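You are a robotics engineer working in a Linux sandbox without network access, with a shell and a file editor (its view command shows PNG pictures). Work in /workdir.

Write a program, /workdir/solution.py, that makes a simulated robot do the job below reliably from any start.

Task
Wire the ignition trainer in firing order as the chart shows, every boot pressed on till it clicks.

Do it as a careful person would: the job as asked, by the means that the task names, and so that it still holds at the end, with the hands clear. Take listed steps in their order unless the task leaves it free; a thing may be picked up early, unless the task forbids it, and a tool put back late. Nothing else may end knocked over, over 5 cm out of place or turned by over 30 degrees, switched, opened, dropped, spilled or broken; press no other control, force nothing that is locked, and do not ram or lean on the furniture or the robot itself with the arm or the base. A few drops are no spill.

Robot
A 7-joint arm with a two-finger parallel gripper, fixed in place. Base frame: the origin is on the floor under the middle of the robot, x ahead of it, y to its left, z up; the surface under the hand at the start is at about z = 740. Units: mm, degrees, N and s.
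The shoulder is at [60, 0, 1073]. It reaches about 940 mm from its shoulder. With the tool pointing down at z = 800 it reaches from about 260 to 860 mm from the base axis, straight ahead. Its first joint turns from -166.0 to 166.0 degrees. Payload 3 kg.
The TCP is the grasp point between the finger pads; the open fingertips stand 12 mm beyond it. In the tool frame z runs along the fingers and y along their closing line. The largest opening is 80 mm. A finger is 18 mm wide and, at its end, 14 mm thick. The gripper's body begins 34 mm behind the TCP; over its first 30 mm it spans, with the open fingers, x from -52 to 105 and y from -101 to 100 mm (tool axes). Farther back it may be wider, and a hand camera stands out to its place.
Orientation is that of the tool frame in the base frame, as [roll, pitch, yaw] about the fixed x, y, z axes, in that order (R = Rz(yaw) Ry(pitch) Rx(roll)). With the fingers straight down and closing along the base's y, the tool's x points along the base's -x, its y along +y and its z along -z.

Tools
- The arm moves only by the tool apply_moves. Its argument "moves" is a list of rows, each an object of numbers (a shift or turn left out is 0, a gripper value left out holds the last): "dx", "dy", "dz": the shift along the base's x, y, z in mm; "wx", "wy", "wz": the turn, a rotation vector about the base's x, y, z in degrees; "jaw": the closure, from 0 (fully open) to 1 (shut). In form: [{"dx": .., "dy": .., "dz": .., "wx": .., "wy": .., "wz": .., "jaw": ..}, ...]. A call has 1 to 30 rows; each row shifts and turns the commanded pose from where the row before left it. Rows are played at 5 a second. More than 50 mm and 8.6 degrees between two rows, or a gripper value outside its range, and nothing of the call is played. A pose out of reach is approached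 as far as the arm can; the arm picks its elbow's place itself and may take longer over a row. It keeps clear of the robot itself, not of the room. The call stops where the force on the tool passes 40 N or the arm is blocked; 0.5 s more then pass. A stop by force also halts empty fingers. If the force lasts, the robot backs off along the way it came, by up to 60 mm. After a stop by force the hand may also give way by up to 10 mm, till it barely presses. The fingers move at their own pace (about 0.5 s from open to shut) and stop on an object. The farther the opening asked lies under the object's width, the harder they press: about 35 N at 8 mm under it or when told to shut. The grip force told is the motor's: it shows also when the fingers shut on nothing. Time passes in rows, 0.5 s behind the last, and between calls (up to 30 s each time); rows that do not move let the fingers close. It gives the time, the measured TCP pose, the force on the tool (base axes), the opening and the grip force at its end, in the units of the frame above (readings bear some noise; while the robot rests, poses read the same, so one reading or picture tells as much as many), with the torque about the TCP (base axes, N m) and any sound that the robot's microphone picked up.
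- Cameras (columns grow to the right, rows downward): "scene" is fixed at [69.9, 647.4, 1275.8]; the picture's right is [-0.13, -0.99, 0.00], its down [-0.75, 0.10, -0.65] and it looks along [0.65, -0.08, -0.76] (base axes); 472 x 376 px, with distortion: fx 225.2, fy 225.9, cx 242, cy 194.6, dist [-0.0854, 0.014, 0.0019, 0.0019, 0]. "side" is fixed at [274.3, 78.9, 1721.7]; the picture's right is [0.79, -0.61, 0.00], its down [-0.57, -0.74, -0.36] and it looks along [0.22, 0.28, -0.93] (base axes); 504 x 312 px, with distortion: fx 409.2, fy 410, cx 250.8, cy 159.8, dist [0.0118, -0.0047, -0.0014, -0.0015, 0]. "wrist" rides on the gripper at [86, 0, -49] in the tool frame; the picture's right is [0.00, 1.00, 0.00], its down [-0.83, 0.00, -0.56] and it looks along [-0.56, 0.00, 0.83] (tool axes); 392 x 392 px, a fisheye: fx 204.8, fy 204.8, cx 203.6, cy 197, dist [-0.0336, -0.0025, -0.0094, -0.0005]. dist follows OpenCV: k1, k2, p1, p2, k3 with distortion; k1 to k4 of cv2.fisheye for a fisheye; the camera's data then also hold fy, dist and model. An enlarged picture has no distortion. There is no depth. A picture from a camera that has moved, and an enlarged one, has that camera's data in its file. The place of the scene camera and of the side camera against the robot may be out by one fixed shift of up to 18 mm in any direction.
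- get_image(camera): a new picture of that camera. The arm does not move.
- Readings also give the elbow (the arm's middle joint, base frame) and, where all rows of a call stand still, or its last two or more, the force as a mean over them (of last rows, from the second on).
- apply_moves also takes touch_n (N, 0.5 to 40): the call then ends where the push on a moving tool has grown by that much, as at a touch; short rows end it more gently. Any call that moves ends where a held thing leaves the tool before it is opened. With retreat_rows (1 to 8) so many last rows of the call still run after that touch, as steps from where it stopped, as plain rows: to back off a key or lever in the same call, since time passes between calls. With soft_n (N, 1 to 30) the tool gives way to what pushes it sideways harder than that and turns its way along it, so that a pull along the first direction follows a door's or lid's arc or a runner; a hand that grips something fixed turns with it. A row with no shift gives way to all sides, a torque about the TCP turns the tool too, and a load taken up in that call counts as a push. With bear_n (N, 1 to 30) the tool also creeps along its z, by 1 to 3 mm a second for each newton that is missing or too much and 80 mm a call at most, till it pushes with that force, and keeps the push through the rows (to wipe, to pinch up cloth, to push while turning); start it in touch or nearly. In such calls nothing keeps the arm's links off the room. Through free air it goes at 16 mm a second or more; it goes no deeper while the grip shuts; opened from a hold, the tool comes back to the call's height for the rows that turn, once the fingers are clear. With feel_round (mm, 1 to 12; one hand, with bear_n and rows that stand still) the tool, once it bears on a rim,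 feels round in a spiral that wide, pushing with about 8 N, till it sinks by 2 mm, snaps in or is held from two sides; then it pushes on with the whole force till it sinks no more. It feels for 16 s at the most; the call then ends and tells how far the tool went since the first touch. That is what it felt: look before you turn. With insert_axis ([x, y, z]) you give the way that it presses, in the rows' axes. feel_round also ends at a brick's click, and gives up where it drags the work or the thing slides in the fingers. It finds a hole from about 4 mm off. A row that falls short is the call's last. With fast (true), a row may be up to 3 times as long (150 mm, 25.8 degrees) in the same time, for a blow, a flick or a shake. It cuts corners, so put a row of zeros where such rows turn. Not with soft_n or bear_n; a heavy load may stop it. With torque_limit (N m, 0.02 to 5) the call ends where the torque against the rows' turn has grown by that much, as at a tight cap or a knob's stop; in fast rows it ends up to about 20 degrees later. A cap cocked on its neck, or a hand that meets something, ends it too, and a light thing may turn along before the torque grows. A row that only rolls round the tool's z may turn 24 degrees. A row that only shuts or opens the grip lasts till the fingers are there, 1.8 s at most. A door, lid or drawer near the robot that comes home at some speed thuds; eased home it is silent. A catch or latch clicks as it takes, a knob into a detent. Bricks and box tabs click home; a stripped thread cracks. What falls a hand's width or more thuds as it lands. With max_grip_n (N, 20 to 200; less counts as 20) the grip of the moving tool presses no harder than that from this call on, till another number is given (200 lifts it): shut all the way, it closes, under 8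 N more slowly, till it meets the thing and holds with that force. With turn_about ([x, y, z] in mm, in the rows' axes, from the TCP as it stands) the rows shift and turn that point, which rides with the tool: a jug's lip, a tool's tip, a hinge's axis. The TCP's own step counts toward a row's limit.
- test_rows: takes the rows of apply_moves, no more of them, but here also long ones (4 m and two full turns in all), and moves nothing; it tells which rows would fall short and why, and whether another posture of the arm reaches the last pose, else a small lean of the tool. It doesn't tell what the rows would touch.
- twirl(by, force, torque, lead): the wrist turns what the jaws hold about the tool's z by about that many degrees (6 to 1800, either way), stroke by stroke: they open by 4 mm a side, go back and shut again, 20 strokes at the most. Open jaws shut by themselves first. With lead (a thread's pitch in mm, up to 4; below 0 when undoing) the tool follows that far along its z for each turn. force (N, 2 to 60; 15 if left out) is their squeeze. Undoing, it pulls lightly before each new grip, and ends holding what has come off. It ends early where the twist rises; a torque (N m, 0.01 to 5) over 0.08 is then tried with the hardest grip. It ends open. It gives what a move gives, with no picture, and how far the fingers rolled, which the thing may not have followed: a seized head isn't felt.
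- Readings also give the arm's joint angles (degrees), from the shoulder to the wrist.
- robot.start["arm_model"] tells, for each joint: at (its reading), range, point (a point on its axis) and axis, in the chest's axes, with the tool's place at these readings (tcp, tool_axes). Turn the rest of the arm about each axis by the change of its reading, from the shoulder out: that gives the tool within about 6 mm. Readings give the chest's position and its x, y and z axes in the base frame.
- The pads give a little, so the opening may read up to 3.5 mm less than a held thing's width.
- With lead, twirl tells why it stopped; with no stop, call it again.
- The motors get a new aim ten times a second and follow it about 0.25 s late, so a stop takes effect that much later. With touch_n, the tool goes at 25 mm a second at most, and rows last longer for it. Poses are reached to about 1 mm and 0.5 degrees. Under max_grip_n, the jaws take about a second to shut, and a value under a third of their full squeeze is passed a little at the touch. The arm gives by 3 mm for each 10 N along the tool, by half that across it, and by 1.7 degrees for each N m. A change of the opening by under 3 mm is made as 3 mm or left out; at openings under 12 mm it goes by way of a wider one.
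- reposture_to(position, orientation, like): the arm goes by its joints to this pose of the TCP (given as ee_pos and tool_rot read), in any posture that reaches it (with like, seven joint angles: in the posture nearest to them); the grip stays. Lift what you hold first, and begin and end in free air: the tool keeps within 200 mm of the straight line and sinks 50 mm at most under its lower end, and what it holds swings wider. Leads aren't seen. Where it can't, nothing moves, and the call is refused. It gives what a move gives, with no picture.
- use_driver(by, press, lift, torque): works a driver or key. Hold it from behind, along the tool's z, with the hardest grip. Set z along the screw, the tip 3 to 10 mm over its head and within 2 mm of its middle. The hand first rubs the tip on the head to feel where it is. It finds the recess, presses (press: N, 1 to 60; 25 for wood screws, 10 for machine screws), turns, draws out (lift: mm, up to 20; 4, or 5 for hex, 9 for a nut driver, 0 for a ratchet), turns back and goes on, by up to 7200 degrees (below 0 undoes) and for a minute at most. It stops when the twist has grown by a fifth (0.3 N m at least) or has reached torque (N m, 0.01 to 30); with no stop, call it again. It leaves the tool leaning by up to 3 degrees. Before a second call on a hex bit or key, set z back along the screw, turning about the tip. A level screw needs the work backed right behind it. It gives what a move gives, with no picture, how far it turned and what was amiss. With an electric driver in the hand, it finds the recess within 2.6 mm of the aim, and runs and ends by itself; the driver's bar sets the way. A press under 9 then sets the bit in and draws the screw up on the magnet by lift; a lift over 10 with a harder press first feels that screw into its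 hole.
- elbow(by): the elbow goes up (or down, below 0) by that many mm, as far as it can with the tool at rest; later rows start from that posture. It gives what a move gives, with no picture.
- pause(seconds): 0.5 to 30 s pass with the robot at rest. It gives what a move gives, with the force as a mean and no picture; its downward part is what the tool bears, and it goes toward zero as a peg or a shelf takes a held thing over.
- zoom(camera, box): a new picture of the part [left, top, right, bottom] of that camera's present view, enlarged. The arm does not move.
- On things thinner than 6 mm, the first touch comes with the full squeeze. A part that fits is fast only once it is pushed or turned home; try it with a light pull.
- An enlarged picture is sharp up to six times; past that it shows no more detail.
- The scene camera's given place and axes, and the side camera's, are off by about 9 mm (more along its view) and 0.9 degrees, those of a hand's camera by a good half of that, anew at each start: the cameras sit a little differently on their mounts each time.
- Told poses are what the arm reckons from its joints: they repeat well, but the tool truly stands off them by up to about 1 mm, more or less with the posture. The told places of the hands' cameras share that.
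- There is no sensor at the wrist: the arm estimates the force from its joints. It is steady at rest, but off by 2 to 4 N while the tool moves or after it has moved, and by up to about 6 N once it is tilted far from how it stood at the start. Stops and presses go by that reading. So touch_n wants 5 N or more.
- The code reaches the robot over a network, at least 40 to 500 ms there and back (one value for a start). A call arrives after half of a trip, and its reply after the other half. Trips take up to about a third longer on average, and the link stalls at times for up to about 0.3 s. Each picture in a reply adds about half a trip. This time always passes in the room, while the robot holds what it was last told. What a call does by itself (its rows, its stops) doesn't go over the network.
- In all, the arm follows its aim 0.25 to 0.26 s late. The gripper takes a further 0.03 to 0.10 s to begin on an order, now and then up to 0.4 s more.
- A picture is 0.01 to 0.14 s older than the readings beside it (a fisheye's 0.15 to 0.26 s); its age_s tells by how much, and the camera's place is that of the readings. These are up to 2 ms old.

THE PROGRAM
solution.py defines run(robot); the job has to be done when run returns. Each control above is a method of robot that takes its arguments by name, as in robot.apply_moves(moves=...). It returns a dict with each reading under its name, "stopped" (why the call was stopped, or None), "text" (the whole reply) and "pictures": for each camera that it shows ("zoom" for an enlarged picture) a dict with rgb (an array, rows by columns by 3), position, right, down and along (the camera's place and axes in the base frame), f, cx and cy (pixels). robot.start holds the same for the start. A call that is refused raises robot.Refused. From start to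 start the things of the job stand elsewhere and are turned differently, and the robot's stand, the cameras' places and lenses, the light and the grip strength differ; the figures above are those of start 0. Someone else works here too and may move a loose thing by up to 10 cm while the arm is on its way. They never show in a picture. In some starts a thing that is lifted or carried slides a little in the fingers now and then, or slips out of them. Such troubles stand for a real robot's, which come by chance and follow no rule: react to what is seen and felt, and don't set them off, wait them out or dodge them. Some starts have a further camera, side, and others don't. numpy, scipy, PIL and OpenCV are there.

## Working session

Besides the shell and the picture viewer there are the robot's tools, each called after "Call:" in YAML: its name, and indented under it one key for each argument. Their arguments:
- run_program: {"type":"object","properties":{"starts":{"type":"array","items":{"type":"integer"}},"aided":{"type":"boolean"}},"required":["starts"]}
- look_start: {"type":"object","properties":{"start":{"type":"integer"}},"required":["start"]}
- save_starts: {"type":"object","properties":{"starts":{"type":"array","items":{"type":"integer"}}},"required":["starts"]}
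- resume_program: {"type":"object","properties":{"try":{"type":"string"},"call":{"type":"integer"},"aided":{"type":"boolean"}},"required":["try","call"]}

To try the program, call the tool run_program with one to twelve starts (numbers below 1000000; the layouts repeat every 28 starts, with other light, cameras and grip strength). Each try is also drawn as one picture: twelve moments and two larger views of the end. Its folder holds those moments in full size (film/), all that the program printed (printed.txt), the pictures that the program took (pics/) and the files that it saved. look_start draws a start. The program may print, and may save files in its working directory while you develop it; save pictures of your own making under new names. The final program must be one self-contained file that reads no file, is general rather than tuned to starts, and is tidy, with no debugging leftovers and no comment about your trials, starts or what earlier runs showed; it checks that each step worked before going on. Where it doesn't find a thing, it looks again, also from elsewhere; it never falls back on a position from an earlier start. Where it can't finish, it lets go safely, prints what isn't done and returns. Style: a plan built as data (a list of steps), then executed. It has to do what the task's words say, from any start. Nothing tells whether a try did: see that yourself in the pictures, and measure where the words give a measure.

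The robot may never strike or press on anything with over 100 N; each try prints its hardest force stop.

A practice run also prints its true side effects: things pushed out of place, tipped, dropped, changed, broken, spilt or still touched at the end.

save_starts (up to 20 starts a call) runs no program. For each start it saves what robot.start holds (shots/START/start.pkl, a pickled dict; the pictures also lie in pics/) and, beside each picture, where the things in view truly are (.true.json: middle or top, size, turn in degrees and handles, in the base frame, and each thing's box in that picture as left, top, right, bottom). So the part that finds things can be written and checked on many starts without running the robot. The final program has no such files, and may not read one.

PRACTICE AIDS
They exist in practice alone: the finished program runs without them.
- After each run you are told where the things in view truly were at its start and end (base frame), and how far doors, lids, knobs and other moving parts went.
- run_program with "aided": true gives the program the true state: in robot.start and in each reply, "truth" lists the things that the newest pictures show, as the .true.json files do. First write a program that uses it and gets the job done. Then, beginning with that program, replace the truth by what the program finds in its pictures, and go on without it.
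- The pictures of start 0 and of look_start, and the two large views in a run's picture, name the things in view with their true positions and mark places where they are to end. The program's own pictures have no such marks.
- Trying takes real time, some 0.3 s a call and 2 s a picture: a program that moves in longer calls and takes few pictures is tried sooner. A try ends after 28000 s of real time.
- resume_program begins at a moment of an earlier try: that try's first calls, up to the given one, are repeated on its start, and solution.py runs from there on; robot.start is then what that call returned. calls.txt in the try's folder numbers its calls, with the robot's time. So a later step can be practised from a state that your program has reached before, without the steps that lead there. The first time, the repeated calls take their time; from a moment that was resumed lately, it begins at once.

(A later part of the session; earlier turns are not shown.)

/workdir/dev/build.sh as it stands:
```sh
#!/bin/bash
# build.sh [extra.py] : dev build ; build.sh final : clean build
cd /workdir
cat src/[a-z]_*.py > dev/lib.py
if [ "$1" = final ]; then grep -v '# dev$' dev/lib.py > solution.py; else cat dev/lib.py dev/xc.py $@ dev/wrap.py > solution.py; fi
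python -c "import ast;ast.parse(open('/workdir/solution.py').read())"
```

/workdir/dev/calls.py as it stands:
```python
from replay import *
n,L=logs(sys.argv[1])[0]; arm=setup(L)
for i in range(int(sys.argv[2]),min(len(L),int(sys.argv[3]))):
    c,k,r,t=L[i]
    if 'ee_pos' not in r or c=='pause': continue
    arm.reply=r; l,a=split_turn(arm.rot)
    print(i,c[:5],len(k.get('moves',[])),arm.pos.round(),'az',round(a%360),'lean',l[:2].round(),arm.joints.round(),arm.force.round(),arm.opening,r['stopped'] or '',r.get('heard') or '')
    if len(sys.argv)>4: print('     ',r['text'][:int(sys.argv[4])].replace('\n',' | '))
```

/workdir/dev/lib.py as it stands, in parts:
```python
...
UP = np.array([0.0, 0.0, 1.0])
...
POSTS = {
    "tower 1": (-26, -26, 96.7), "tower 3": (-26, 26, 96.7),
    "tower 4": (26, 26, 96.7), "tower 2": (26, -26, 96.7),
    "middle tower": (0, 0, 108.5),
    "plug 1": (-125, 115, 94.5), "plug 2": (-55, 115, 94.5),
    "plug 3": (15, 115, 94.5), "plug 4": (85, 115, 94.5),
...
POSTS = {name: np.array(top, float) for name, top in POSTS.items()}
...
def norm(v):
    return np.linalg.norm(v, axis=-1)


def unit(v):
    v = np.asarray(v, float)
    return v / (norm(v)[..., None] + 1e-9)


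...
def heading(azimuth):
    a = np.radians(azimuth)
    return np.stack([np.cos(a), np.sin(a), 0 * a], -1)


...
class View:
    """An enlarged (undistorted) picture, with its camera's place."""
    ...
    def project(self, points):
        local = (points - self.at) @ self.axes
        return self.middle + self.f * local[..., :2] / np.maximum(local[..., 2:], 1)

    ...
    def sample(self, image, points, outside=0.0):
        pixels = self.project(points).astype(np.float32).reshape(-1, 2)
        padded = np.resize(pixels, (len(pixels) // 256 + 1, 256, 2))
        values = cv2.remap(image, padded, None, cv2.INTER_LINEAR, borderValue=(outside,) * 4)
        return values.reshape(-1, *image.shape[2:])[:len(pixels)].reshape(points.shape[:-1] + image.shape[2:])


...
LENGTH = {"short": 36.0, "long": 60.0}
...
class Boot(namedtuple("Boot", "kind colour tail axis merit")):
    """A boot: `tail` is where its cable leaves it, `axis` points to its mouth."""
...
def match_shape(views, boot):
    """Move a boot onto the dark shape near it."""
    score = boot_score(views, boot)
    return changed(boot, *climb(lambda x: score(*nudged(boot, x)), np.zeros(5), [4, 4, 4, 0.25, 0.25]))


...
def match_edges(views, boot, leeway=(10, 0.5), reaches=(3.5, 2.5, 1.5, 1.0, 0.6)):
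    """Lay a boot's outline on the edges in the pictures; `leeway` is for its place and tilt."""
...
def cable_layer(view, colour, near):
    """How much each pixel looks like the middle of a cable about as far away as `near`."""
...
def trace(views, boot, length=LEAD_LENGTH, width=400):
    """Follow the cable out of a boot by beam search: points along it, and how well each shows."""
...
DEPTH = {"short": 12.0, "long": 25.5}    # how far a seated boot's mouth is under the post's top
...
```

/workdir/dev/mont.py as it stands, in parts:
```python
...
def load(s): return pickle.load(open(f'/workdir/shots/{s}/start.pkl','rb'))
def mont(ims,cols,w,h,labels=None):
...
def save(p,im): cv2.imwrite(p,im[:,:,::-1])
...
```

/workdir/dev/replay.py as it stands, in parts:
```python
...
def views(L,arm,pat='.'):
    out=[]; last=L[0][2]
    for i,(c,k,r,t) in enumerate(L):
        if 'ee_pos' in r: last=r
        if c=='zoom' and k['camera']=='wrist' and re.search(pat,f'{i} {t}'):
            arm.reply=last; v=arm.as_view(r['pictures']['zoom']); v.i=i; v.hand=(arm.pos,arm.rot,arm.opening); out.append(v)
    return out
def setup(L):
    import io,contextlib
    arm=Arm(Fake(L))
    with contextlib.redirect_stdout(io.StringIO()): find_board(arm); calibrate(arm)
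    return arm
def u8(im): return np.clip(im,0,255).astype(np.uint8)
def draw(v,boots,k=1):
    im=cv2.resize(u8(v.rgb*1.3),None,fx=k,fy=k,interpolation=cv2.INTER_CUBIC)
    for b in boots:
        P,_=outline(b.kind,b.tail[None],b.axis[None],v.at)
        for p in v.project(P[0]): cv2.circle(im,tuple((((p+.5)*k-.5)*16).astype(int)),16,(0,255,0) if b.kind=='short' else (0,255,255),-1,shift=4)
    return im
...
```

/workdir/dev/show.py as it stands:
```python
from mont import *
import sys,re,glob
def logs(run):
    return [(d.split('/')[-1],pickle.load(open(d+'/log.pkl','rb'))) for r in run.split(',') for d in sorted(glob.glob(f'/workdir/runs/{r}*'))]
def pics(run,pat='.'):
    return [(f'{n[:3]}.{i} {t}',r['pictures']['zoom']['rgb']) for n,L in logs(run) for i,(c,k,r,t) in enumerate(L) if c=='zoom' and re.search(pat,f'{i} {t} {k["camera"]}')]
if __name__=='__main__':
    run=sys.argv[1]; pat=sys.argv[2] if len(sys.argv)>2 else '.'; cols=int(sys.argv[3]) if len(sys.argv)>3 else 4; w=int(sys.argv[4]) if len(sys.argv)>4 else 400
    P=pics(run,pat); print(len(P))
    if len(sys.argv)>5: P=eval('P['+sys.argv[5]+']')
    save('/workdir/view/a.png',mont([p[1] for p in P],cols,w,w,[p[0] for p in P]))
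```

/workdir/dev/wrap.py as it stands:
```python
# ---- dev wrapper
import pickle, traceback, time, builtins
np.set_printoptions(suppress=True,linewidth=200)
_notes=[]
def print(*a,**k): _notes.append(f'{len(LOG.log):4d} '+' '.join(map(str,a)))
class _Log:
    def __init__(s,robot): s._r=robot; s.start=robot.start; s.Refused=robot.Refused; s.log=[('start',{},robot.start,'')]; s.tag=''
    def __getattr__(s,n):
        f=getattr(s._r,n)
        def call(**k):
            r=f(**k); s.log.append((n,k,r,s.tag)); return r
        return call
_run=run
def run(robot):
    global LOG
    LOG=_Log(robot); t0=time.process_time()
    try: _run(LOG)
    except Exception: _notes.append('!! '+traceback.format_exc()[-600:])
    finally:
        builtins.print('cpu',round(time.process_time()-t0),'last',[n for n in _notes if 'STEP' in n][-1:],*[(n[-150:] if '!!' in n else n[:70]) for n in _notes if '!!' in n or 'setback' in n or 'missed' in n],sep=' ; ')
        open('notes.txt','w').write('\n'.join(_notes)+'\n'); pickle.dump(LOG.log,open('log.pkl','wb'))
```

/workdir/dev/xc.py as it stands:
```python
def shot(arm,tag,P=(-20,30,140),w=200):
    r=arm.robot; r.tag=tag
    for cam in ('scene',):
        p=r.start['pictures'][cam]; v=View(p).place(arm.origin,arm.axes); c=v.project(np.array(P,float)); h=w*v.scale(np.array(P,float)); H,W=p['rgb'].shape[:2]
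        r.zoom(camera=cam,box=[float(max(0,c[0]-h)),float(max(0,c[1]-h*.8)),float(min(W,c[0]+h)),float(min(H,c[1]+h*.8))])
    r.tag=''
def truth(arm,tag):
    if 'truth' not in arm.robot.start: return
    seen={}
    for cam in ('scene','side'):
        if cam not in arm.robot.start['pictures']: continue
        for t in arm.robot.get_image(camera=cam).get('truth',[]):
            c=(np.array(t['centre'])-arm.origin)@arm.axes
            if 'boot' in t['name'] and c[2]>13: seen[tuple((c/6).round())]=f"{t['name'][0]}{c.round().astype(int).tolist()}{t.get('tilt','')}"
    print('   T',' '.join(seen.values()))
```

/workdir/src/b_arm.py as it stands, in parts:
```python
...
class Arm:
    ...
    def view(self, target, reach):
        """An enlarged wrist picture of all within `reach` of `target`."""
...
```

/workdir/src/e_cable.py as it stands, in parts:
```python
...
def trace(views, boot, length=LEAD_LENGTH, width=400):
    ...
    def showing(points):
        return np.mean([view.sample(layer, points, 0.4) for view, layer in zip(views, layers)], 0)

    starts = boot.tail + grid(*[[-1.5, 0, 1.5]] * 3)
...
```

View /workdir/view/a.png

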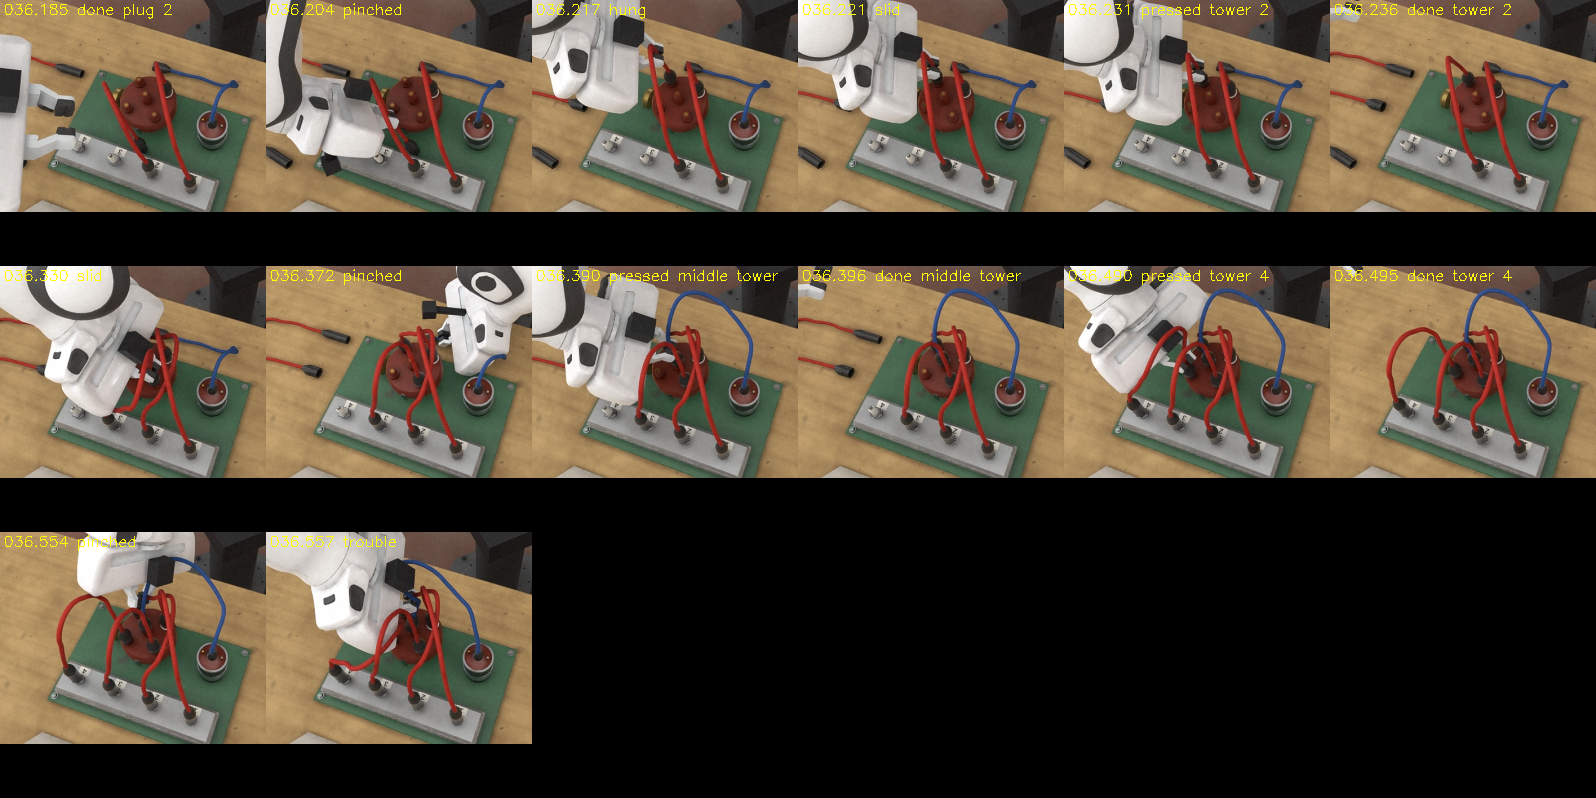

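```bash
cd /workdir; grep 'inspect' runs/036_start16/notes.txt | sed -n '1,9p'; for d in runs/03[456]*; do echo -n "${d:5} "; grep inspect $d/notes.txt | tail -9 | awk '{gsub(/[][]/," "); n=NF; printf "%s%s:%.0f/%s ", substr($3,1,1),substr($4,1,1), sqrt($(n-4)^2+$(n-3)^2+$(n-2)^2), $n}'; echo; done; cd dev; cat > t27.py <<'E'
from replay import *
ims=[]
for spec in sys.argv[1:]:
    run,lo,hi=spec.split(':'); n,L=logs(run)[0]; arm=setup(L)
    V=[v for v in views(L,arm,'inspect') if int(lo)<v.i<=int(hi)]
    B=[Boot('long' if 'plug' in p else 'short','red',t+(LENGTH[k]-DEPTH[k])*UP,-UP,1) for p,t in POSTS.items() for k in ['long' if 'plug' in p else 'short']]
    ims+=[draw(v,B) for v in V]
print(ims[0].shape)
save('/workdir/view/a.png',mont(ims,4,400,400))
E
python t27.py 036_start16:495:520 036_start12:560:580 036_start12:670:700
```

```text
 515   inspect plug 1 [ 1.  -2.  -1.8] 2 0.4
 515   inspect tower 1 [-0.5  1.3 -9.4] 10 0.35
 515   inspect plug 2 [ 0.2 -2.2  1. ] 0 0.55
 515   inspect tower 2 [-0.1  0.1  0. ] 3 0.3
 515   inspect plug 3 [-1.1 -1.7 -0.6] 4 0.45
 515   inspect tower 3 [-0.1  0.4  1.2] 2 0.35
 515   inspect middle tower [ 0.5 -0.1  1.7] 3 0.35
 515   inspect plug 4 [-0.7 -1.8 -0.8] 2 0.52
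 515   inspect tower 4 [0.9 0.1 1.4] 1 0.31
034_start0 p1:2/0.57 t1:1/0.35 p2:2/0.53 t2:1/0.32 p3:2/0.48 t3:1/0.38 mt:1/0.46 p4:2/0.59 t4:1/0.34 
035_start1 p1:3/0.53 t1:5/0.35 p2:2/0.54 t2:1/0.32 p3:2/0.51 t3:1/0.37 mt:1/0.41 p4:2/0.59 t4:0/0.3 
035_start10 
035_start2 p1:3/0.56 t1:1/0.38 p2:3/0.56 t2:2/0.35 p3:3/0.48 t3:2/0.4 mt:2/0.42 p4:2/0.6 t4:1/0.35 
035_start3 p1:3/0.65 t1:2/0.36 p2:2/0.53 t2:1/0.28 p3:2/0.47 t3:1/0.36 mt:1/0.37 p4:2/0.53 t4:1/0.35 
035_start5 p1:3/0.53 t1:1/0.35 p2:2/0.57 t2:2/0.3 p3:2/0.48 t3:1/0.42 mt:1/0.44 p4:2/0.6 t4:2/0.36 
035_start7 p1:3/0.46 t1:4/0.39 p2:2/0.63 t2:1/0.35 p3:2/0.48 t3:1/0.39 mt:2/0.39 p4:2/0.56 t4:1/0.36 
036_start10 p1:2/0.43 t1:2/0.36 p2:2/0.56 t2:2/0.32 p3:2/0.49 t3:1/0.37 mt:1/0.39 p4:2/0.58 t4:1/0.33 
036_start11 p1:3/0.5 t1:2/0.35 p2:2/0.57 t2:1/0.31 p3:2/0.43 t3:1/0.36 mt:0/0.4 p4:2/0.57 t4:1/0.33 
036_start12 p1:2/0.53 p2:3/0.48 t2:2/0.08 p3:2/0.5 t3:1/0.34 mt:2/0.38 p4:2/0.66 t4:1/0.39 t1:0/0.38 
036_start16 p4:2/0.49 t4:1/0.3 p1:3/0.4 p2:2/0.55 p3:2/0.45 t3:1/0.33 mt:4/0.33 p4:2/0.55 t4:1/0.3 
036_start17 p1:2/0.48 t1:3/0.31 p2:2/0.56 t2:1/0.32 p3:2/0.44 t3:0/0.41 mt:1/0.41 p4:2/0.56 t4:1/0.33 
036_start21 p1:2/0.55 t1:3/0.37 p2:3/0.54 t2:0/0.34 p3:2/0.45 t3:2/0.41 mt:2/0.44 p4:2/0.58 t4:2/0.33 
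036_start22 p1:2/0.49 t1:3/0.29 p2:3/0.58 t2:2/0.33 p3:2/0.43 t3:1/0.41 mt:1/0.37 p4:2/0.54 t4:1/0.33 
036_start9 p1:2/0.49 t1:2/0.33 p2:2/0.55 t2:2/0.32 p3:2/0.44 t3:0/0.35 mt:1/0.42 p4:2/0.59 t4:1/0.34 
(392, 392, 3)
```

View /workdir/view/a.png

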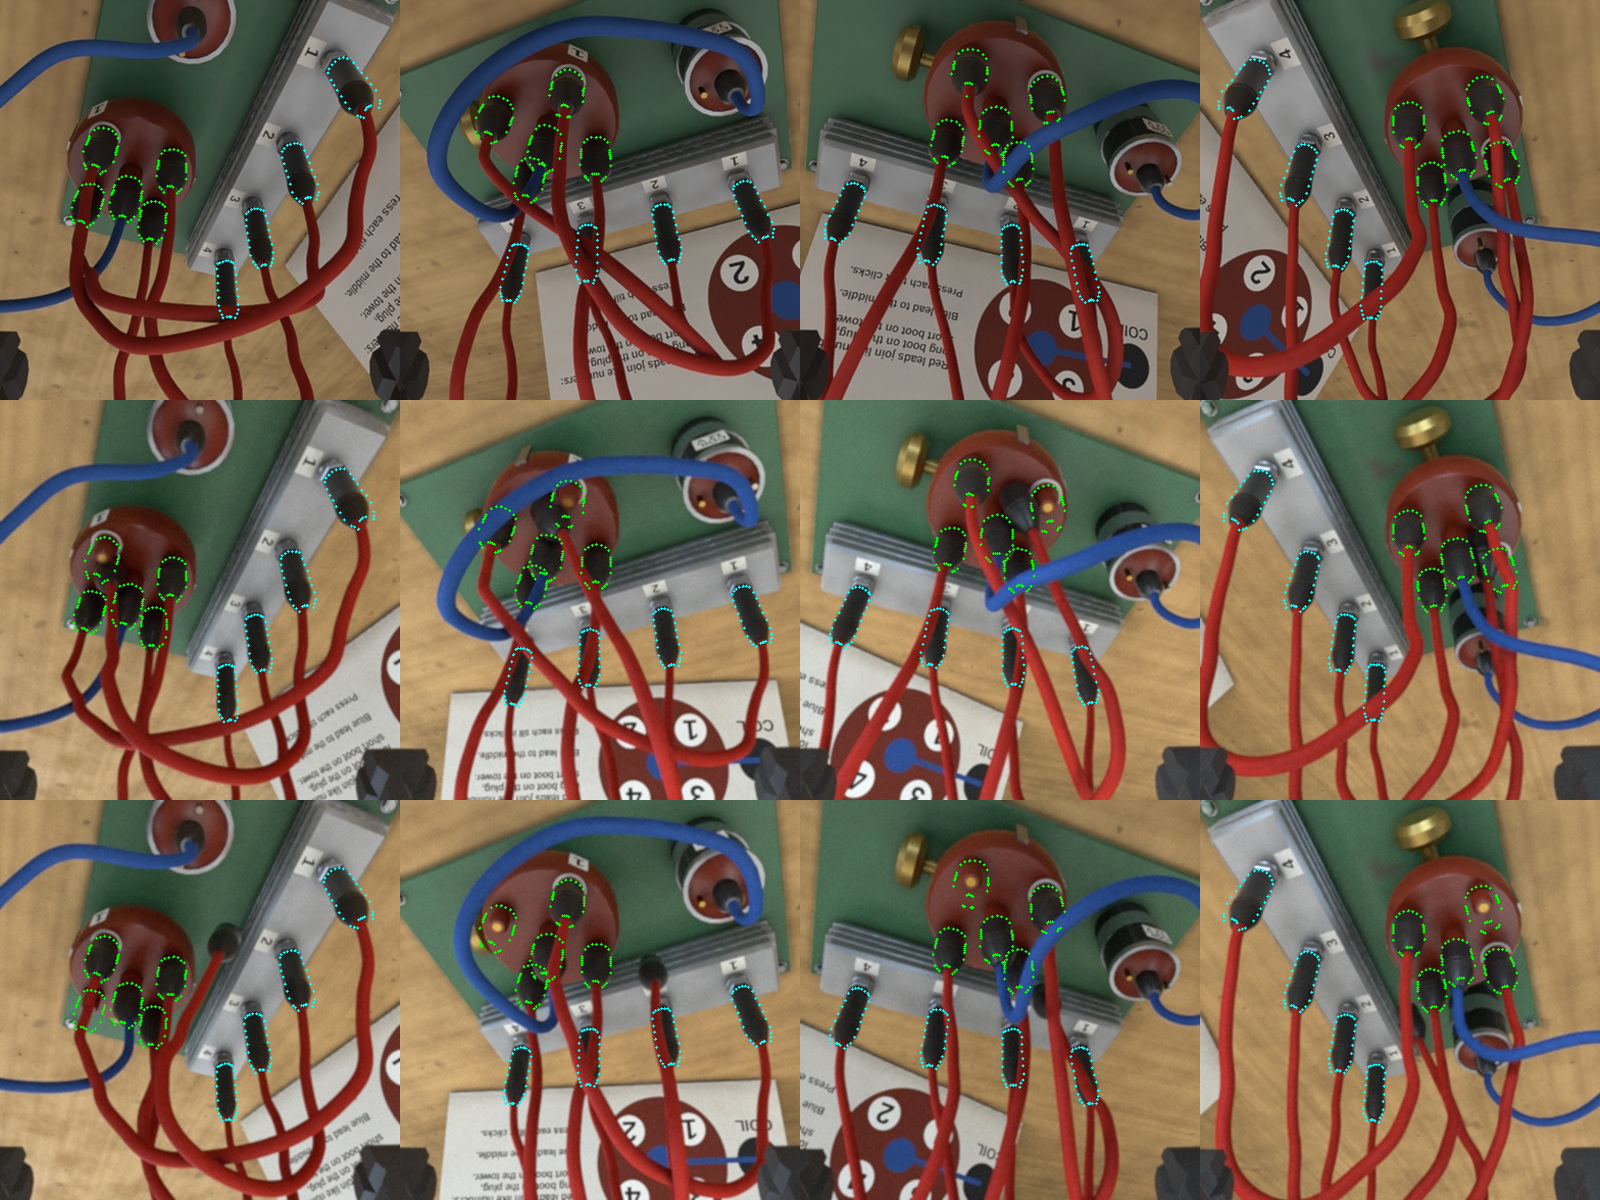

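```bash
cd /workdir; awk '$1>=183 && $1<=196' runs/036_start10/notes.txt | cut -c1-150; cd dev; python calls.py 036_start10 186 196; cd ..; awk '$1>=436 && $1<=494' runs/036_start21/notes.txt | grep -v -e inspect| cut -c1-150; awk '$1>=160 && $1<=197' runs/036_start11/notes.txt | cut -c1-110
```

```text
 183     24.6 [ 1.4  0.3 20.3] 5.5 
 184     26.0 [ 0.7  1.6 21.8] 5.5 snap
 192 STEP tower 2
 194 setback: the arm did not get there (out of reach)
186 apply 1 [-44. 115. 142.] az 37 lean [-23.  56.] [  21.   81.   38.   32.   15.  104. -132.] [1. 1. 1.] 26.3  
187 apply 15 [-44. 114. 148.] az 37 lean [-23.  56.] [  20.   79.   38.   34.   15.  103. -132.] [1. 1. 0.] 26.3  
188 apply 1 [-44. 114. 148.] az 37 lean [-23.  56.] [  20.   79.   38.   34.   15.  103. -132.] [1. 1. 1.] 26.3  
189 apply 13 [ -8.  91. 172.] az 37 lean [-23.  57.] [  12.   69.   38.   51.   16.  100. -135.] [0. 1. 1.] 26.3  
190 apply 6 [ -8.  91. 341.] az 37 lean [-23.  56.] [  13.   62.   43.   40.   19.  112. -123.] [0. 1. 1.] 26.3  
192 apply 1 [ -8.  91. 340.] az 37 lean [-23.  57.] [  13.   63.   43.   40.   19.  112. -123.] [-0.  1.  2.] 79.6  
193 apply 7 [ 11. 102. 339.] az 36 lean [-18.  43.] [  20.   65.   38.   25.   10.  116. -123.] [0. 2. 1.] 79.6  
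194 apply 1 [ 11. 102. 339.] az 36 lean [-18.  43.] [  20.   65.   38.   25.   10.  116. -123.] [0. 1. 1.] 79.6  
195 apply 25 [ 64.  52. 407.] az 36 lean [-18.  43.] [   8.   50.   39.   45.   14.  116. -126.] [0. 2. 1.] 79.6  
 442 STEP tower 4
 455   arch [258. -43. 332.] 315 0.73 [0.6 0.6 0.6 0.6 0.6 0.6] [241. -44. 299.] [0.54 0.03 0.84] 0.07
 455   grasp [246. -34. 325.] side [-0.13  0.63  0.77] y [-0.37 -0.75  0.55] 16.0 45 34 (140, 32, 96, 96, 0) 52
 459   pinched 0.0 [ 1.2  0.3 -0.3] [ 0.6 -1.5  0.5]
 459 setback: the fingers did not close on one cable
 467   reposture [ 54.  -9. -22. 127.  -5.  56.   9.] [ 31.  -8.  -0. 128.  -1.  56.   7.]
 479 STEP tower 4
 492   arch [105.  49.  57.] 287 0.93 [0.9 0.9 0.9 0.9 0.9 0.9] [106.  49.  55.] [-0.14  0.36 -0.92] 0.43
 492   grasp [108.  44.  72.] side [ 0.99  0.03 -0.1 ] y [ 0.   -0.94 -0.33] 16.0 45 24 (11, 6, 48, 60, 239) 13
 160   azimuth 395
 168   held [ 5.6 -0.  15.8] [0.81 0.02 0.58] 0.56 [-52.5 115.7 245.3] 12
 171   held [ 6.2  0.1 15.4] [ 0.79 -0.04  0.61] 0.59 [-58.7 116.8 114.5] 16
 174   held [ 6.  -0.1 15.5] [ 0.8  -0.04  0.6 ] 0.59 [-54.9 115.7 104. ] 16
 175   missed
 179   held [ 5.8 -0.3 16.1] [ 0.8  -0.04  0.6 ] 0.59 [-55.2 114.7 142.5] 16
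 182   held [ 5.7  0.  15.7] [ 0.81 -0.04  0.59] 0.6 [-54.1 115.7 114.5] 12
 185   held [ 6.3 -0.2 15.7] [ 0.8  -0.04  0.59] 0.59 [-55.  114.9 103.3] 13
 187     11.1 [ 0.5 -3.8 -0.6] 5.3 
 188     13.2 [ 0.4 -3.4  1.8] 5.3 
 189     14.9 [ 0.5 -2.9  5.5] 5.3 
 190     17.3 [ 0.4 -2.9  7.1] 5.3 
 191     19.5 [ 0.6 -1.8  8.5] 5.3 
 192     20.3 [-0.1 -2.1 11.5] 5.3 
 193     21.9 [ 0.5 -3.  16.8] 5.3 
 194     22.7 [ 0.5 -2.5 19.3] 5.3 
 195     26.9 [-0.5 -3.5 17.9] 5.3 snap
```

```bash
cd /workdir/dev; cat > t28.py <<'E'
from replay import *
ims=[]
for spec in sys.argv[1:]:
    run,lo,hi,post=spec.split(':'); n,L=logs(run)[0]; arm=setup(L); post='plug '+post
    V=[v for v in views(L,arm,'arch') if int(lo)<v.i<=int(hi)]
    a=Boot('long','red',POSTS[post]+(60-25.5)*UP,-UP,1)
    c,s=trace(V,a); print(c[-1].round(),s.mean())
    for v in V:
        im=u8(v.rgb*1.2).copy()
        for p in v.project(c): cv2.circle(im,tuple(p.astype(int)),1,(0,255,255),-1)
        ims.append(im)
save('/workdir/view/a.png',mont(ims,3,400,400))
E
python t28.py 036_start21:440:456:4 036_start12:190:205:2 036_start12:230:244:2
```

```text
[258. -43. 332.] 0.727717
[-67. -16.  89.] 0.81426436
[-60.  13.  71.] 0.8697892
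```

View /workdir/view/a.png

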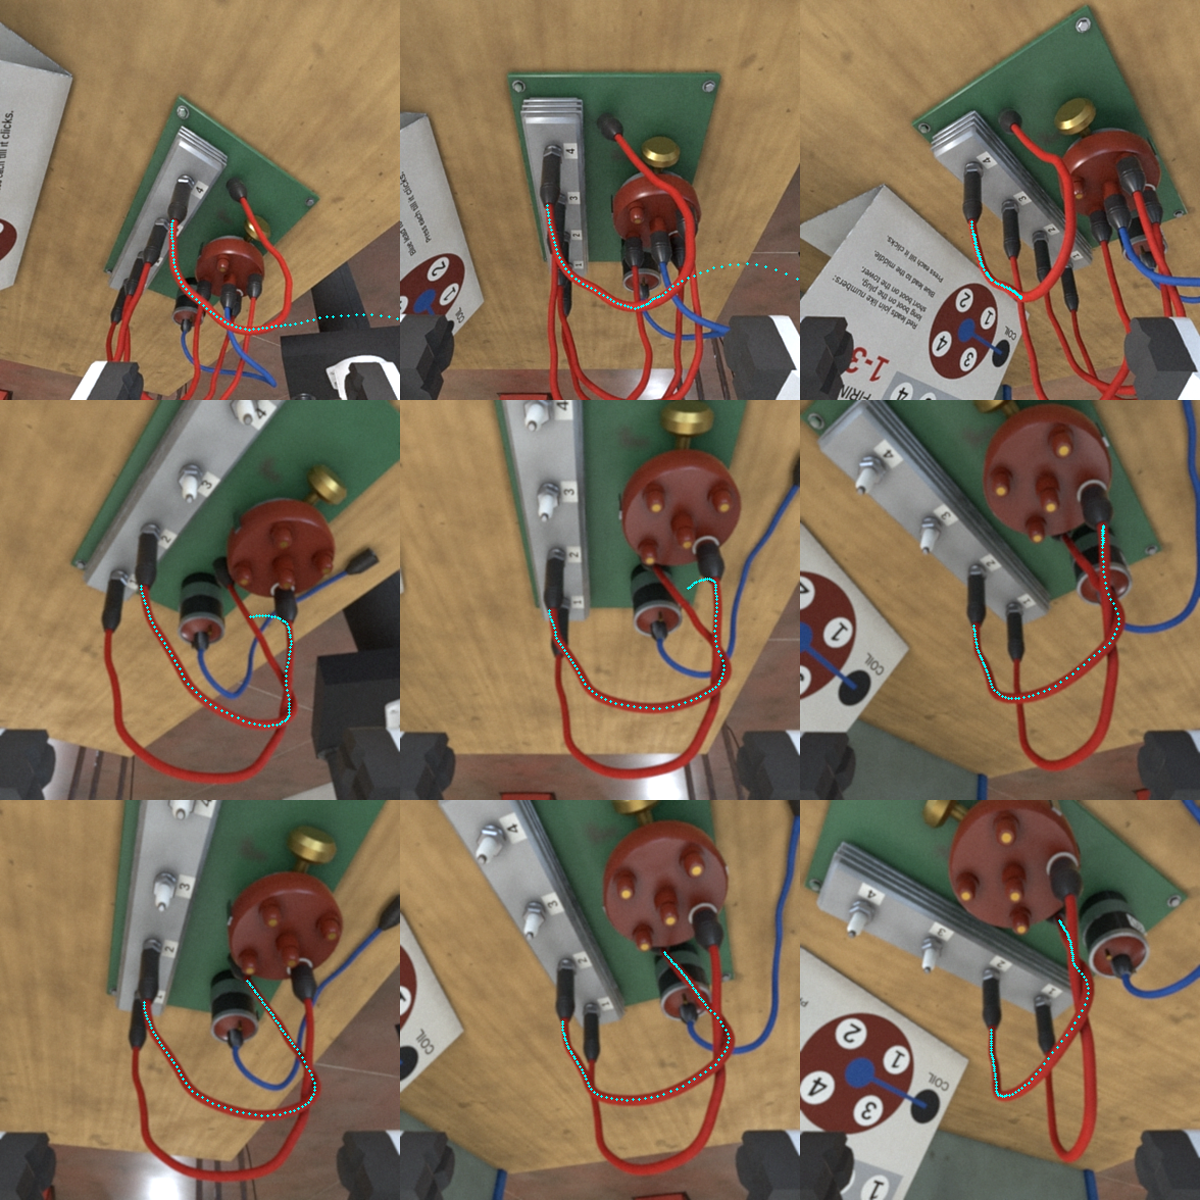

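```bash
cd /workdir/dev; cat > t25.py <<'E'
import pickle,glob,numpy as np,re
np.set_printoptions(suppress=True,linewidth=200,precision=0)
n=0
for d in sorted(glob.glob('/workdir/runs/*/log.pkl')):
    L=pickle.load(open(d,'rb'))
    if len(L[0])<3: continue
    last=L[0][2]
    for i,e in enumerate(L):
        c,k,r=e[:3]
        if 'ee_pos' not in r: continue
        if c=='elbow' and n<14: n+=1; print(d[14:26],i,k,np.array(last['joint angles']),np.array(r['joint angles']),np.array(r['ee_pos'])-last['ee_pos'],round(r['t']-last['t'],1))
        last=r
E
python t25.py; python calls.py 036_start10 146 170
```

```text
147 apply 9 [-125.   10.  340.] az 353 lean [ 0. -0.] [ 55.  11.  -1. 103.   0.  66. -74.] [2. 1. 2.] 79.6  
148 apply 1 [-125.   10.  324.] az 353 lean [-0.  0.] [ 55.  12.  -1. 105.   1.  64. -74.] [0. 1. 3.] 79.6  
151 apply 1 [-125.   10.  324.] az 353 lean [-0.  0.] [ 55.  12.  -1. 105.   1.  64. -74.] [-0.  1.  2.] 28.9  
152 apply 8 [-336.   44.  341.] az 10 lean [  8. -45.] [ 84.  47.  -4.  51. -37. 102. -65.] [-4. -0.  2.] 28.9  
153 apply 12 [-342.   62.   61.] az 9 lean [  7. -45.] [ 82.  72.  -3.  47. -37.  86. -53.] [1. 2. 0.] 28.9  
156 apply 12 [-342.   62.   16.] az 9 lean [  7. -44.] [ 82.  79.  -3.  39. -36.  86. -53.] [0. 1. 2.] 28.9  
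157 apply 1 [-342.   62.   16.] az 9 lean [  7. -44.] [ 82.  79.  -3.  39. -36.  86. -53.] [0. 1. 2.] 5.5  
159 apply 6 [-342.   62.  115.] az 9 lean [  7. -44.] [ 82.  65.  -2.  51. -37.  88. -54.] [0. 1. 1.] 5.5  
160 apply 11 [-342.   62.  321.] az 9 lean [  7. -44.] [ 83.  58.  -4.  36. -38. 106. -68.] [-1.  2. -1.] 5.5  
161 apply 13 [-342.   20.  402.] az 31 lean [-13.  31.] [  48.   27.   21.   76.   24.   80. -104.] [0. 2. 1.] 5.5  
162 apply 2 [-342.   20.  399.] az 36 lean [-11.  41.] [  42.   24.   24.   85.   35.   72. -117.] [1. 2. 1.] 5.5  
163 apply 15 [-55.  95. 402.] az 35 lean [-17.  47.] [  24.   48.   21.   46.   32.  108. -124.] [ 1.  2. -1.] 5.5  
164 apply 5 [-42. 104. 318.] az 35 lean [-17.  47.] [  25.   49.   17.   54.   32.  101. -131.] [1. 1. 3.] 5.5  
167 apply 14 [-35. 110. 185.] az 37 lean [-23.  57.] [  24.   71.   20.   39.   33.  106. -136.] [0. 1. 0.] 5.5  
```

```bash
cd /workdir; for d in runs/03[456]*; do echo -n "${d:5} "; awk '/^ *[0-9]+     [-0-9]/{gsub(/[][]/," "); if($0~/snap/)printf "%.0f/%.0f ",p,$5; p=$5}' $d/notes.txt; echo; done; cd dev; cat > t29.py <<'E'
# cache arch and inspect views of runs
from replay import *
out=[]
for n,L in logs(sys.argv[1]):
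    arm=setup(L); notes=open(f'/workdir/runs/{n}/notes.txt').read().splitlines()
    V=views(L,arm,'arch|inspect'); step=None; done=set()
    for line in notes:
        w=line.split()
        if len(w)<2: continue
        if w[1]=='STEP': step=' '.join(w[2:])
        if w[1]=='arch': out.append((n,int(w[0]),'arch',step,[v for v in V if v.i<=int(w[0])][-3:]))
        if w[1]=='inspect' and w[0] not in done: done.add(w[0]); out.append((n,int(w[0]),'inspect',step,[v for v in V if v.i<=int(w[0])][-4:]))
pickle.dump([(a,b,c,d,[(v.picture['rgb'],{k:x for k,x in v.picture.items() if k!='rgb'},v.rgb.astype(np.float16),v.at,v.axes,v.hand) for v in e]) for a,b,c,d,e in out],open('/tmp/cache.pkl','wb'))
print(len(out))
E
python t29.py 034,035,036; cat > cache.py <<'E'
from replay import *
def cached(kind):
    for n,i,k,step,V in pickle.load(open('/tmp/cache.pkl','rb')):
        if k!=kind: continue
        out=[]
        for raw,meta,rgb,at,axes,hand in V:
            v=View(dict(meta,rgb=rgb.astype(np.float32))); v.at,v.axes,v.hand=at,axes,hand; out.append(v)
        yield n,i,step,out
def seated(post):
    k='long' if 'plug' in post else 'short'
    return Boot(k,'blue' if 'middle' in post else 'red',POSTS[post]+(LENGTH[k]-DEPTH[k])*UP,-UP,1)
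E
cat > t30.py <<'E'
from cache import *
for n,i,step,V in cached('inspect'):
    row=[]
    for post,top in POSTS.items():
        spot=top+np.vstack([[0,0,0],2*heading(np.arange(0,360,60))])
        cov=[np.mean(np.max([v.sample(l,spot,1) for l in (v.rubber,*v.cable.values())],0)) for v in V]
        s=match_edges(V,seated(post)); row.append('%.1f,%.1f/%+.0f'%(*sorted(cov)[:2],(s.middle-seated(post).middle)[2]))
    print(n[2:],i,*row)
E
python t30.py
```

```text
034_start0 22/20 23/21 21/21 18/19 21/20 13/14 18/19 22/20 16/14 
035_start1 19/24 18/18 20/20 18/17 20/20 32/33 17/18 19/20 18/17 
035_start10 
035_start2 14/14 16/16 16/15 16/15 14/16 25/22 13/12 16/15 15/18 
035_start3 16/17 18/16 18/17 13/14 17/16 16/18 15/19 18/17 18/19 
035_start5 18/17 14/13 18/18 14/14 17/16 24/24 9/9 20/21 16/16 
035_start7 20/18 19/20 19/20 12/11 21/19 14/14 18/24 19/20 12/13 
036_start10 24/27 19/15 20/22 13/14 21/23 18/16 16/13 25/26 20/18 
036_start11 25/28 20/18 19/18 10/11 19/18 14/16 17/15 20/18 16/12 
036_start12 18/17 8/10 27/28 9/11 18/20 19/16 17/18 24/25 16/15 20/22 
036_start16 20/17 13/12 17/18 16/16 20/19 28/27 10/11 21/18 17/18 
036_start17 20/19 16/12 20/21 18/18 19/19 21/23 17/15 30/31 19/18 
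036_start21 17/18 14/13 18/18 13/16 30/30 11/12 12/10 20/19 16/17 
036_start22 20/19 17/16 20/19 12/13 21/19 22/22 16/18 22/18 13/13 
036_start9 18/19 13/12 17/17 14/16 20/17 13/14 17/15 18/18 10/12 
86
4_start0 504 1.0,1.0/-0 1.0,1.0/+1 0.9,1.0/-0 0.8,1.0/-1 1.0,1.0/+0 0.9,1.0/-1 0.8,1.0/-0 1.0,1.0/-0 1.0,1.0/-1
5_start1 515 0.9,0.9/-5 0.9,0.9/-1 0.9,1.0/-0 0.9,1.0/-1 1.0,1.0/+1 0.6,0.9/-1 0.9,1.0/-1 0.9,1.0/-1 1.0,1.0/-1
5_start2 515 0.8,1.0/-1 0.9,1.0/+2 0.8,1.0/-1 0.8,0.9/+1 0.9,1.0/+1 0.8,1.0/+1 0.9,1.0/+0 0.7,0.8/+0 1.0,1.0/+0
5_start3 516 0.9,0.9/-2 0.8,0.9/-1 0.9,1.0/+0 0.8,0.9/-0 0.8,1.0/-0 0.8,1.0/+0 0.8,1.0/-1 1.0,1.0/-1 1.0,1.0/-1
5_start5 519 0.9,1.0/-1 1.0,1.0/+1 0.9,1.0/+1 0.8,0.9/+1 1.0,1.0/-0 0.8,0.8/-1 0.8,1.0/-1 0.8,1.0/-0 0.7,1.0/-1
5_start7 514 0.9,1.0/-4 1.0,1.0/-1 1.0,1.0/-1 0.9,1.0/-1 0.9,1.0/-0 0.7,1.0/-1 1.0,1.0/+0 0.8,1.0/-1 0.8,1.0/-1
6_start10 214 1.0,1.0/-3 0.0,0.0/-10 0.0,0.0/-9 0.0,0.0/-1 0.0,0.0/+2 0.7,1.0/+1 1.0,1.0/-0 0.0,0.1/-12 0.0,0.0/-9
6_start10 532 0.9,0.9/-2 0.8,1.0/-0 0.9,1.0/+0 0.8,0.9/+1 1.0,1.0/-0 0.7,0.9/+0 1.0,1.0/+0 0.8,1.0/-0 0.8,1.0/+0
6_start11 518 0.9,1.0/-1 1.0,1.0/-1 0.9,0.9/-1 0.6,0.8/-0 1.0,1.0/-0 0.6,0.7/-1 1.0,1.0/-0 1.0,1.0/-1 0.9,1.0/-0
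6_start12 230 0.9,1.0/-1 0.0,0.0/-8 0.0,0.0/-4 0.0,0.0/-1 0.0,0.0/+2 0.7,1.0/-2 1.0,1.0/-1 0.0,0.0/-10 0.0,0.0/-2
6_start12 579 0.0,0.0/-7 0.9,0.9/-1 0.9,1.0/-1 0.9,0.9/-0 1.0,1.0/+0 0.7,0.9/-1 0.8,1.0/-1 0.8,1.0/-2 1.0,1.0/-1
6_start12 598 0.0,0.0/-8 0.9,0.9/-1 0.8,1.0/-1 0.9,0.9/-1 0.9,1.0/+0 0.7,0.7/-2 0.7,1.0/-2 0.8,1.0/-2 0.9,1.0/-1
6_start12 630 0.0,0.0/-6 0.9,0.9/-1 0.9,1.0/-1 0.9,0.9/-0 0.9,1.0/+0 0.7,0.7/-2 0.8,1.0/-1 0.8,1.0/-1 1.0,1.0/-1
6_start12 694 1.0,1.0/+0 0.9,0.9/-0 1.0,1.0/-0 0.0,0.0/-1 0.9,0.9/+0 0.7,1.0/-1 0.8,1.0/-2 1.0,1.0/-1 1.0,1.0/-1
6_start16 515 0.9,1.0/-10 1.0,1.0/+1 0.8,1.0/+1 0.9,1.0/+0 1.0,1.0/+2 0.7,0.8/-2 1.0,1.0/+1 0.8,1.0/-1 1.0,1.0/-1
6_start16 536 0.9,1.0/-10 1.0,1.0/+1 0.8,1.0/+2 0.9,1.0/+0 1.0,1.0/+2 0.8,0.8/-2 1.0,1.0/+1 0.8,1.0/-1 1.0,1.0/-1
6_start16 580 0.8,1.0/-6 1.0,1.0/+1 0.7,1.0/+1 0.0,0.0/-4 0.8,0.8/+4 0.7,1.0/-2 1.0,1.0/+1 0.8,1.0/-0 1.0,1.0/-1
6_start16 619 0.8,1.0/-4 1.0,1.0/+1 1.0,1.0/+1 0.0,0.0/-6 0.8,1.0/+3 0.7,0.9/-2 1.0,1.0/+1 0.8,1.0/-1 1.0,1.0/-1
6_start17 517 0.7,1.0/-3 0.8,1.0/-0 0.9,0.9/+1 0.6,0.9/+0 0.8,1.0/+1 0.5,1.0/-0 0.8,1.0/-0 1.0,1.0/+0 1.0,1.0/-1
6_start21 479 0.9,1.0/-3 1.0,1.0/+1 0.0,0.0/+6 0.8,1.0/+0 1.0,1.0/+1 0.9,1.0/+0 1.0,1.0/-1 1.0,1.0/-0 0.9,1.0/+0
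6_start21 539 1.0,1.0/-3 0.9,1.0/+2 0.9,0.9/+1 0.9,1.0/+0 0.9,1.0/+1 0.8,1.0/-0 1.0,1.0/-1 0.8,1.0/-0 1.0,1.0/+0
6_start22 515 0.9,0.9/-3 1.0,1.0/+1 0.9,1.0/-1 0.7,0.9/+1 1.0,1.0/-1 0.7,0.7/-1 1.0,1.0/+1 1.0,1.0/-1 0.8,0.9/-1
6_start9 510 1.0,1.0/+0 1.0,1.0/-0 0.8,1.0/-1 0.7,0.9/+1 1.0,1.0/+1 0.7,1.0/-1 0.9,1.0/-1 1.0,1.0/-1 1.0,1.0/-1
```

```bash
cd /workdir; python - <<'E'
p='src/e_cable.py'; s=open(p).read()
s=s.replace("""        return np.mean([view.sample(layer, points, 0.4) for view, layer in zip(views, layers)], 0)
""","""        shown = np.sort([view.sample(layer, points, 0.2) for view, layer in zip(views, layers)], 0)
        return (shown.mean(0) + shown[-2]) / 2
""")
open(p,'w').write(s)
E
dev/build.sh; cd dev; cat > t31.py <<'E'
from cache import *
import time
for n,i,step,V in cached('arch'):
    a=seated(step.replace('tower','plug')); c,s=trace(V,a); c=c[::-1]
    b=match_edges(V,match_shape(V,Boot('short','red',c[0],unit(c[0]-c[3]),0)))
    ok=norm(b.tail-c[0])<7 and b.merit>.3 and s.mean()>.88 and s[-8:].mean()>.75
    row=f'{n[2:]} {i} {step} {c[0].round()} {s.mean():.2f} {s[-8:].mean():.2f} off {norm(b.tail-c[0]):.0f} m {b.merit:.2f}'
    if step=='tower 2':
        o,so=trace(V,seated('tower 1'),160); d=norm(c[:26,None]-o).min(1)
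        row+=f' lead1 {so.mean():.2f} {o[-1].round()} gap {d[[4,10,16,20,24]].round()}'
    if not ok or step=='tower 2': print(row,'' if ok else '<<<')
E
time python t31.py
```

```text
4_start0 202 tower 2 [-30.  51.  62.] 0.92 0.85 off 4 m 0.35 lead1 0.93 [-52.  26. 258.] gap [83. 67. 55. 49. 41.] 
5_start1 98 tower 1 [-86.  56.  58.] 0.92 0.84 off 8 m 0.42 <<<
5_start1 202 tower 2 [-14.  60.  57.] 0.92 0.83 off 2 m 0.35 lead1 0.94 [-49.  27. 257.] gap [98. 84. 75. 70. 64.] 
5_start2 200 tower 2 [-23.  55.  57.] 0.93 0.85 off 3 m 0.40 lead1 0.93 [-53.  27. 258.] gap [89. 75. 64. 59. 51.] 
5_start3 200 tower 2 [-21.  57.  57.] 0.93 0.84 off 4 m 0.38 lead1 0.94 [-53.  30. 258.] gap [92. 77. 66. 61. 54.] 
5_start5 201 tower 2 [-13.  60.  58.] 0.93 0.86 off 4 m 0.36 lead1 0.93 [-53.  27. 258.] gap [96. 83. 75. 72. 66.] 
5_start7 203 tower 2 [18. 73. 57.] 0.93 0.85 off 1 m 0.33 lead1 0.93 [-52.  32. 261.] gap [120. 116. 117. 118. 116.] 
5_start7 310 tower 3 [68. 70. 55.] 0.92 0.83 off 7 m 0.40 <<<
6_start10 227 tower 2 [-24.  52.  61.] 0.92 0.85 off 8 m 0.38 lead1 0.93 [-52.  29. 258.] gap [85. 70. 59. 53. 46.] <<<
6_start10 484 tower 4 [281.  69. 298.] 0.63 0.31 off 28 m 0.12 <<<
6_start11 101 tower 1 [-90.  55.  59.] 0.92 0.85 off 8 m 0.43 <<<
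6_start11 216 tower 2 [-33.  49.  62.] 0.91 0.83 off 5 m 0.40 lead1 0.94 [-53.  27. 259.] gap [81. 65. 52. 45. 36.] 
6_start12 204 tower 2 [-90. -49.  85.] 0.79 0.65 off 3 m 0.12 lead1 0.90 [-61.  28. 259.] gap [63. 47. 35. 28. 26.] <<<
6_start12 243 tower 2 [-70.   9.  74.] 0.88 0.83 off 19 m 0.35 lead1 0.90 [-62.  27. 259.] gap [58. 39. 29. 22. 14.] <<<
6_start12 611 tower 1 [ 28. -18. 120.] 0.76 0.55 off 8 m 0.14 <<<
6_start12 643 tower 1 [ 29. -23. 127.] 0.72 0.33 off 4 m 0.12 <<<
6_start16 199 tower 2 [-4. 67. 61.] 0.93 0.84 off 2 m 0.34 lead1 0.94 [-52.  27. 258.] gap [103.  95.  90.  88.  85.] 
6_start16 549 tower 1 [-30. -17. 136.] 0.78 0.66 off 22 m 0.27 <<<
6_start16 593 tower 1 [ 72.  51. 230.] 0.70 0.20 off 42 m 0.11 <<<
6_start16 632 tower 1 [-14.  16. 159.] 0.76 0.40 off 6 m 0.23 <<<
6_start17 200 tower 2 [-36.  47.  64.] 0.92 0.85 off 8 m 0.38 lead1 0.94 [-54.  29. 259.] gap [79. 61. 49. 41. 31.] <<<
6_start21 198 tower 2 [-28.  53.  58.] 0.93 0.87 off 7 m 0.38 lead1 0.93 [-53.  25. 258.] gap [86. 70. 59. 51. 43.] 
6_start21 308 tower 3 [194. -45. 334.] 0.66 0.32 off 13 m 0.02 <<<
6_start21 455 tower 4 [166.  55. 138.] 0.64 0.14 off 37 m 0.25 <<<
6_start22 203 tower 2 [-27.  52.  61.] 0.91 0.82 off 4 m 0.41 lead1 0.93 [-55.  27. 260.] gap [85. 69. 58. 52. 44.] 
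6_start9 203 tower 2 [-28.  53.  59.] 0.92 0.80 off 4 m 0.40 lead1 0.93 [-56.  25. 258.] gap [87. 71. 59. 53. 45.] 
real	0m37.791s
user	0m37.132s
sys	0m0.636s
```

```bash
cd /workdir/dev; cat > t32.py <<'E'
from cache import *
ims=[]
for n,i,step,V in cached('arch'):
    if (n[4:],i) not in (('start10',484),('start21',455),('start21',308)): continue
    a=seated(step.replace('tower','plug')); c,s=trace(V,a); print([v.at.round() for v in V]); print(s[::3].round(1)); print(c[::6].round().tolist())
    for v in V:
        l=cable_layer(v,'red',a.tail); im=u8(v.rgb*.5+l[...,None]*[150,150,0]).copy()
        for p in v.project(c): cv2.circle(im,tuple(p.astype(int)),1,(0,0,255),-1)
        ims.append(im)
save('/workdir/view/a.png',mont(ims,3,380,380))
E
python t32.py
```

```text
[array([263., 154., 349.]), array([316.,  73., 350.]), array([279., -49., 351.])]
[0.4 0.8 0.9 0.9 0.9 0.9 0.9 0.9 0.9 1.  1.  1.  1.  0.9 0.8 0.8 0.7 0.7 0.4 0.2 0.2 0.2 0.1 0.2 0.3 0.3 0.3 0.3 0.3 0.3]
[[86.0, 114.0, 128.0], [85.0, 106.0, 150.0], [86.0, 100.0, 173.0], [90.0, 90.0, 195.0], [98.0, 75.0, 211.0], [108.0, 58.0, 225.0], [123.0, 46.0, 238.0], [145.0, 43.0, 248.0], [167.0, 35.0, 253.0], [189.0, 27.0, 246.0], [210.0, 34.0, 240.0], [228.0, 50.0, 242.0], [246.0, 63.0, 250.0], [261.0, 67.0, 268.0], [274.0, 68.0, 288.0]]
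[array([202., 171., 343.]), array([247.,  66., 344.]), array([208., -54., 344.])]
[0.6 0.9 0.9 0.9 0.9 0.9 0.9 0.9 0.9 1.  1.  1.  1.  0.9 0.9 0.8 0.8 0.7 0.3 0.1 0.3 0.3 0.3 0.3 0.3 0.3 0.3 0.3 0.3 0.3]
[[16.0, 114.0, 128.0], [15.0, 108.0, 151.0], [15.0, 101.0, 174.0], [20.0, 91.0, 195.0], [28.0, 75.0, 211.0], [38.0, 59.0, 226.0], [55.0, 47.0, 237.0], [76.0, 41.0, 246.0], [98.0, 33.0, 249.0], [120.0, 22.0, 250.0], [135.0, 9.0, 262.0], [148.0, -2.0, 279.0], [160.0, -14.0, 296.0], [173.0, -26.0, 312.0], [187.0, -38.0, 328.0]]
[array([251., 137., 344.]), array([317.,  68., 343.]), array([277., -54., 344.])]
[0.8 0.9 0.9 0.9 0.9 0.9 1.  0.9 1.  1.  0.9 1.  1.  1.  0.9 0.8 0.8 0.8 0.8 0.6 0.2 0.2 0.1 0.2 0.2 0.1 0.1 0.1 0.1 0.1]
[[85.0, 114.0, 130.0], [83.0, 108.0, 154.0], [82.0, 101.0, 177.0], [83.0, 89.0, 197.0], [87.0, 71.0, 212.0], [96.0, 54.0, 227.0], [113.0, 43.0, 239.0], [135.0, 38.0, 247.0], [157.0, 34.0, 254.0], [179.0, 27.0, 251.0], [192.0, 28.0, 232.0], [196.0, 39.0, 211.0], [193.0, 50.0, 190.0], [185.0, 55.0, 168.0], [172.0, 55.0, 148.0]]
```

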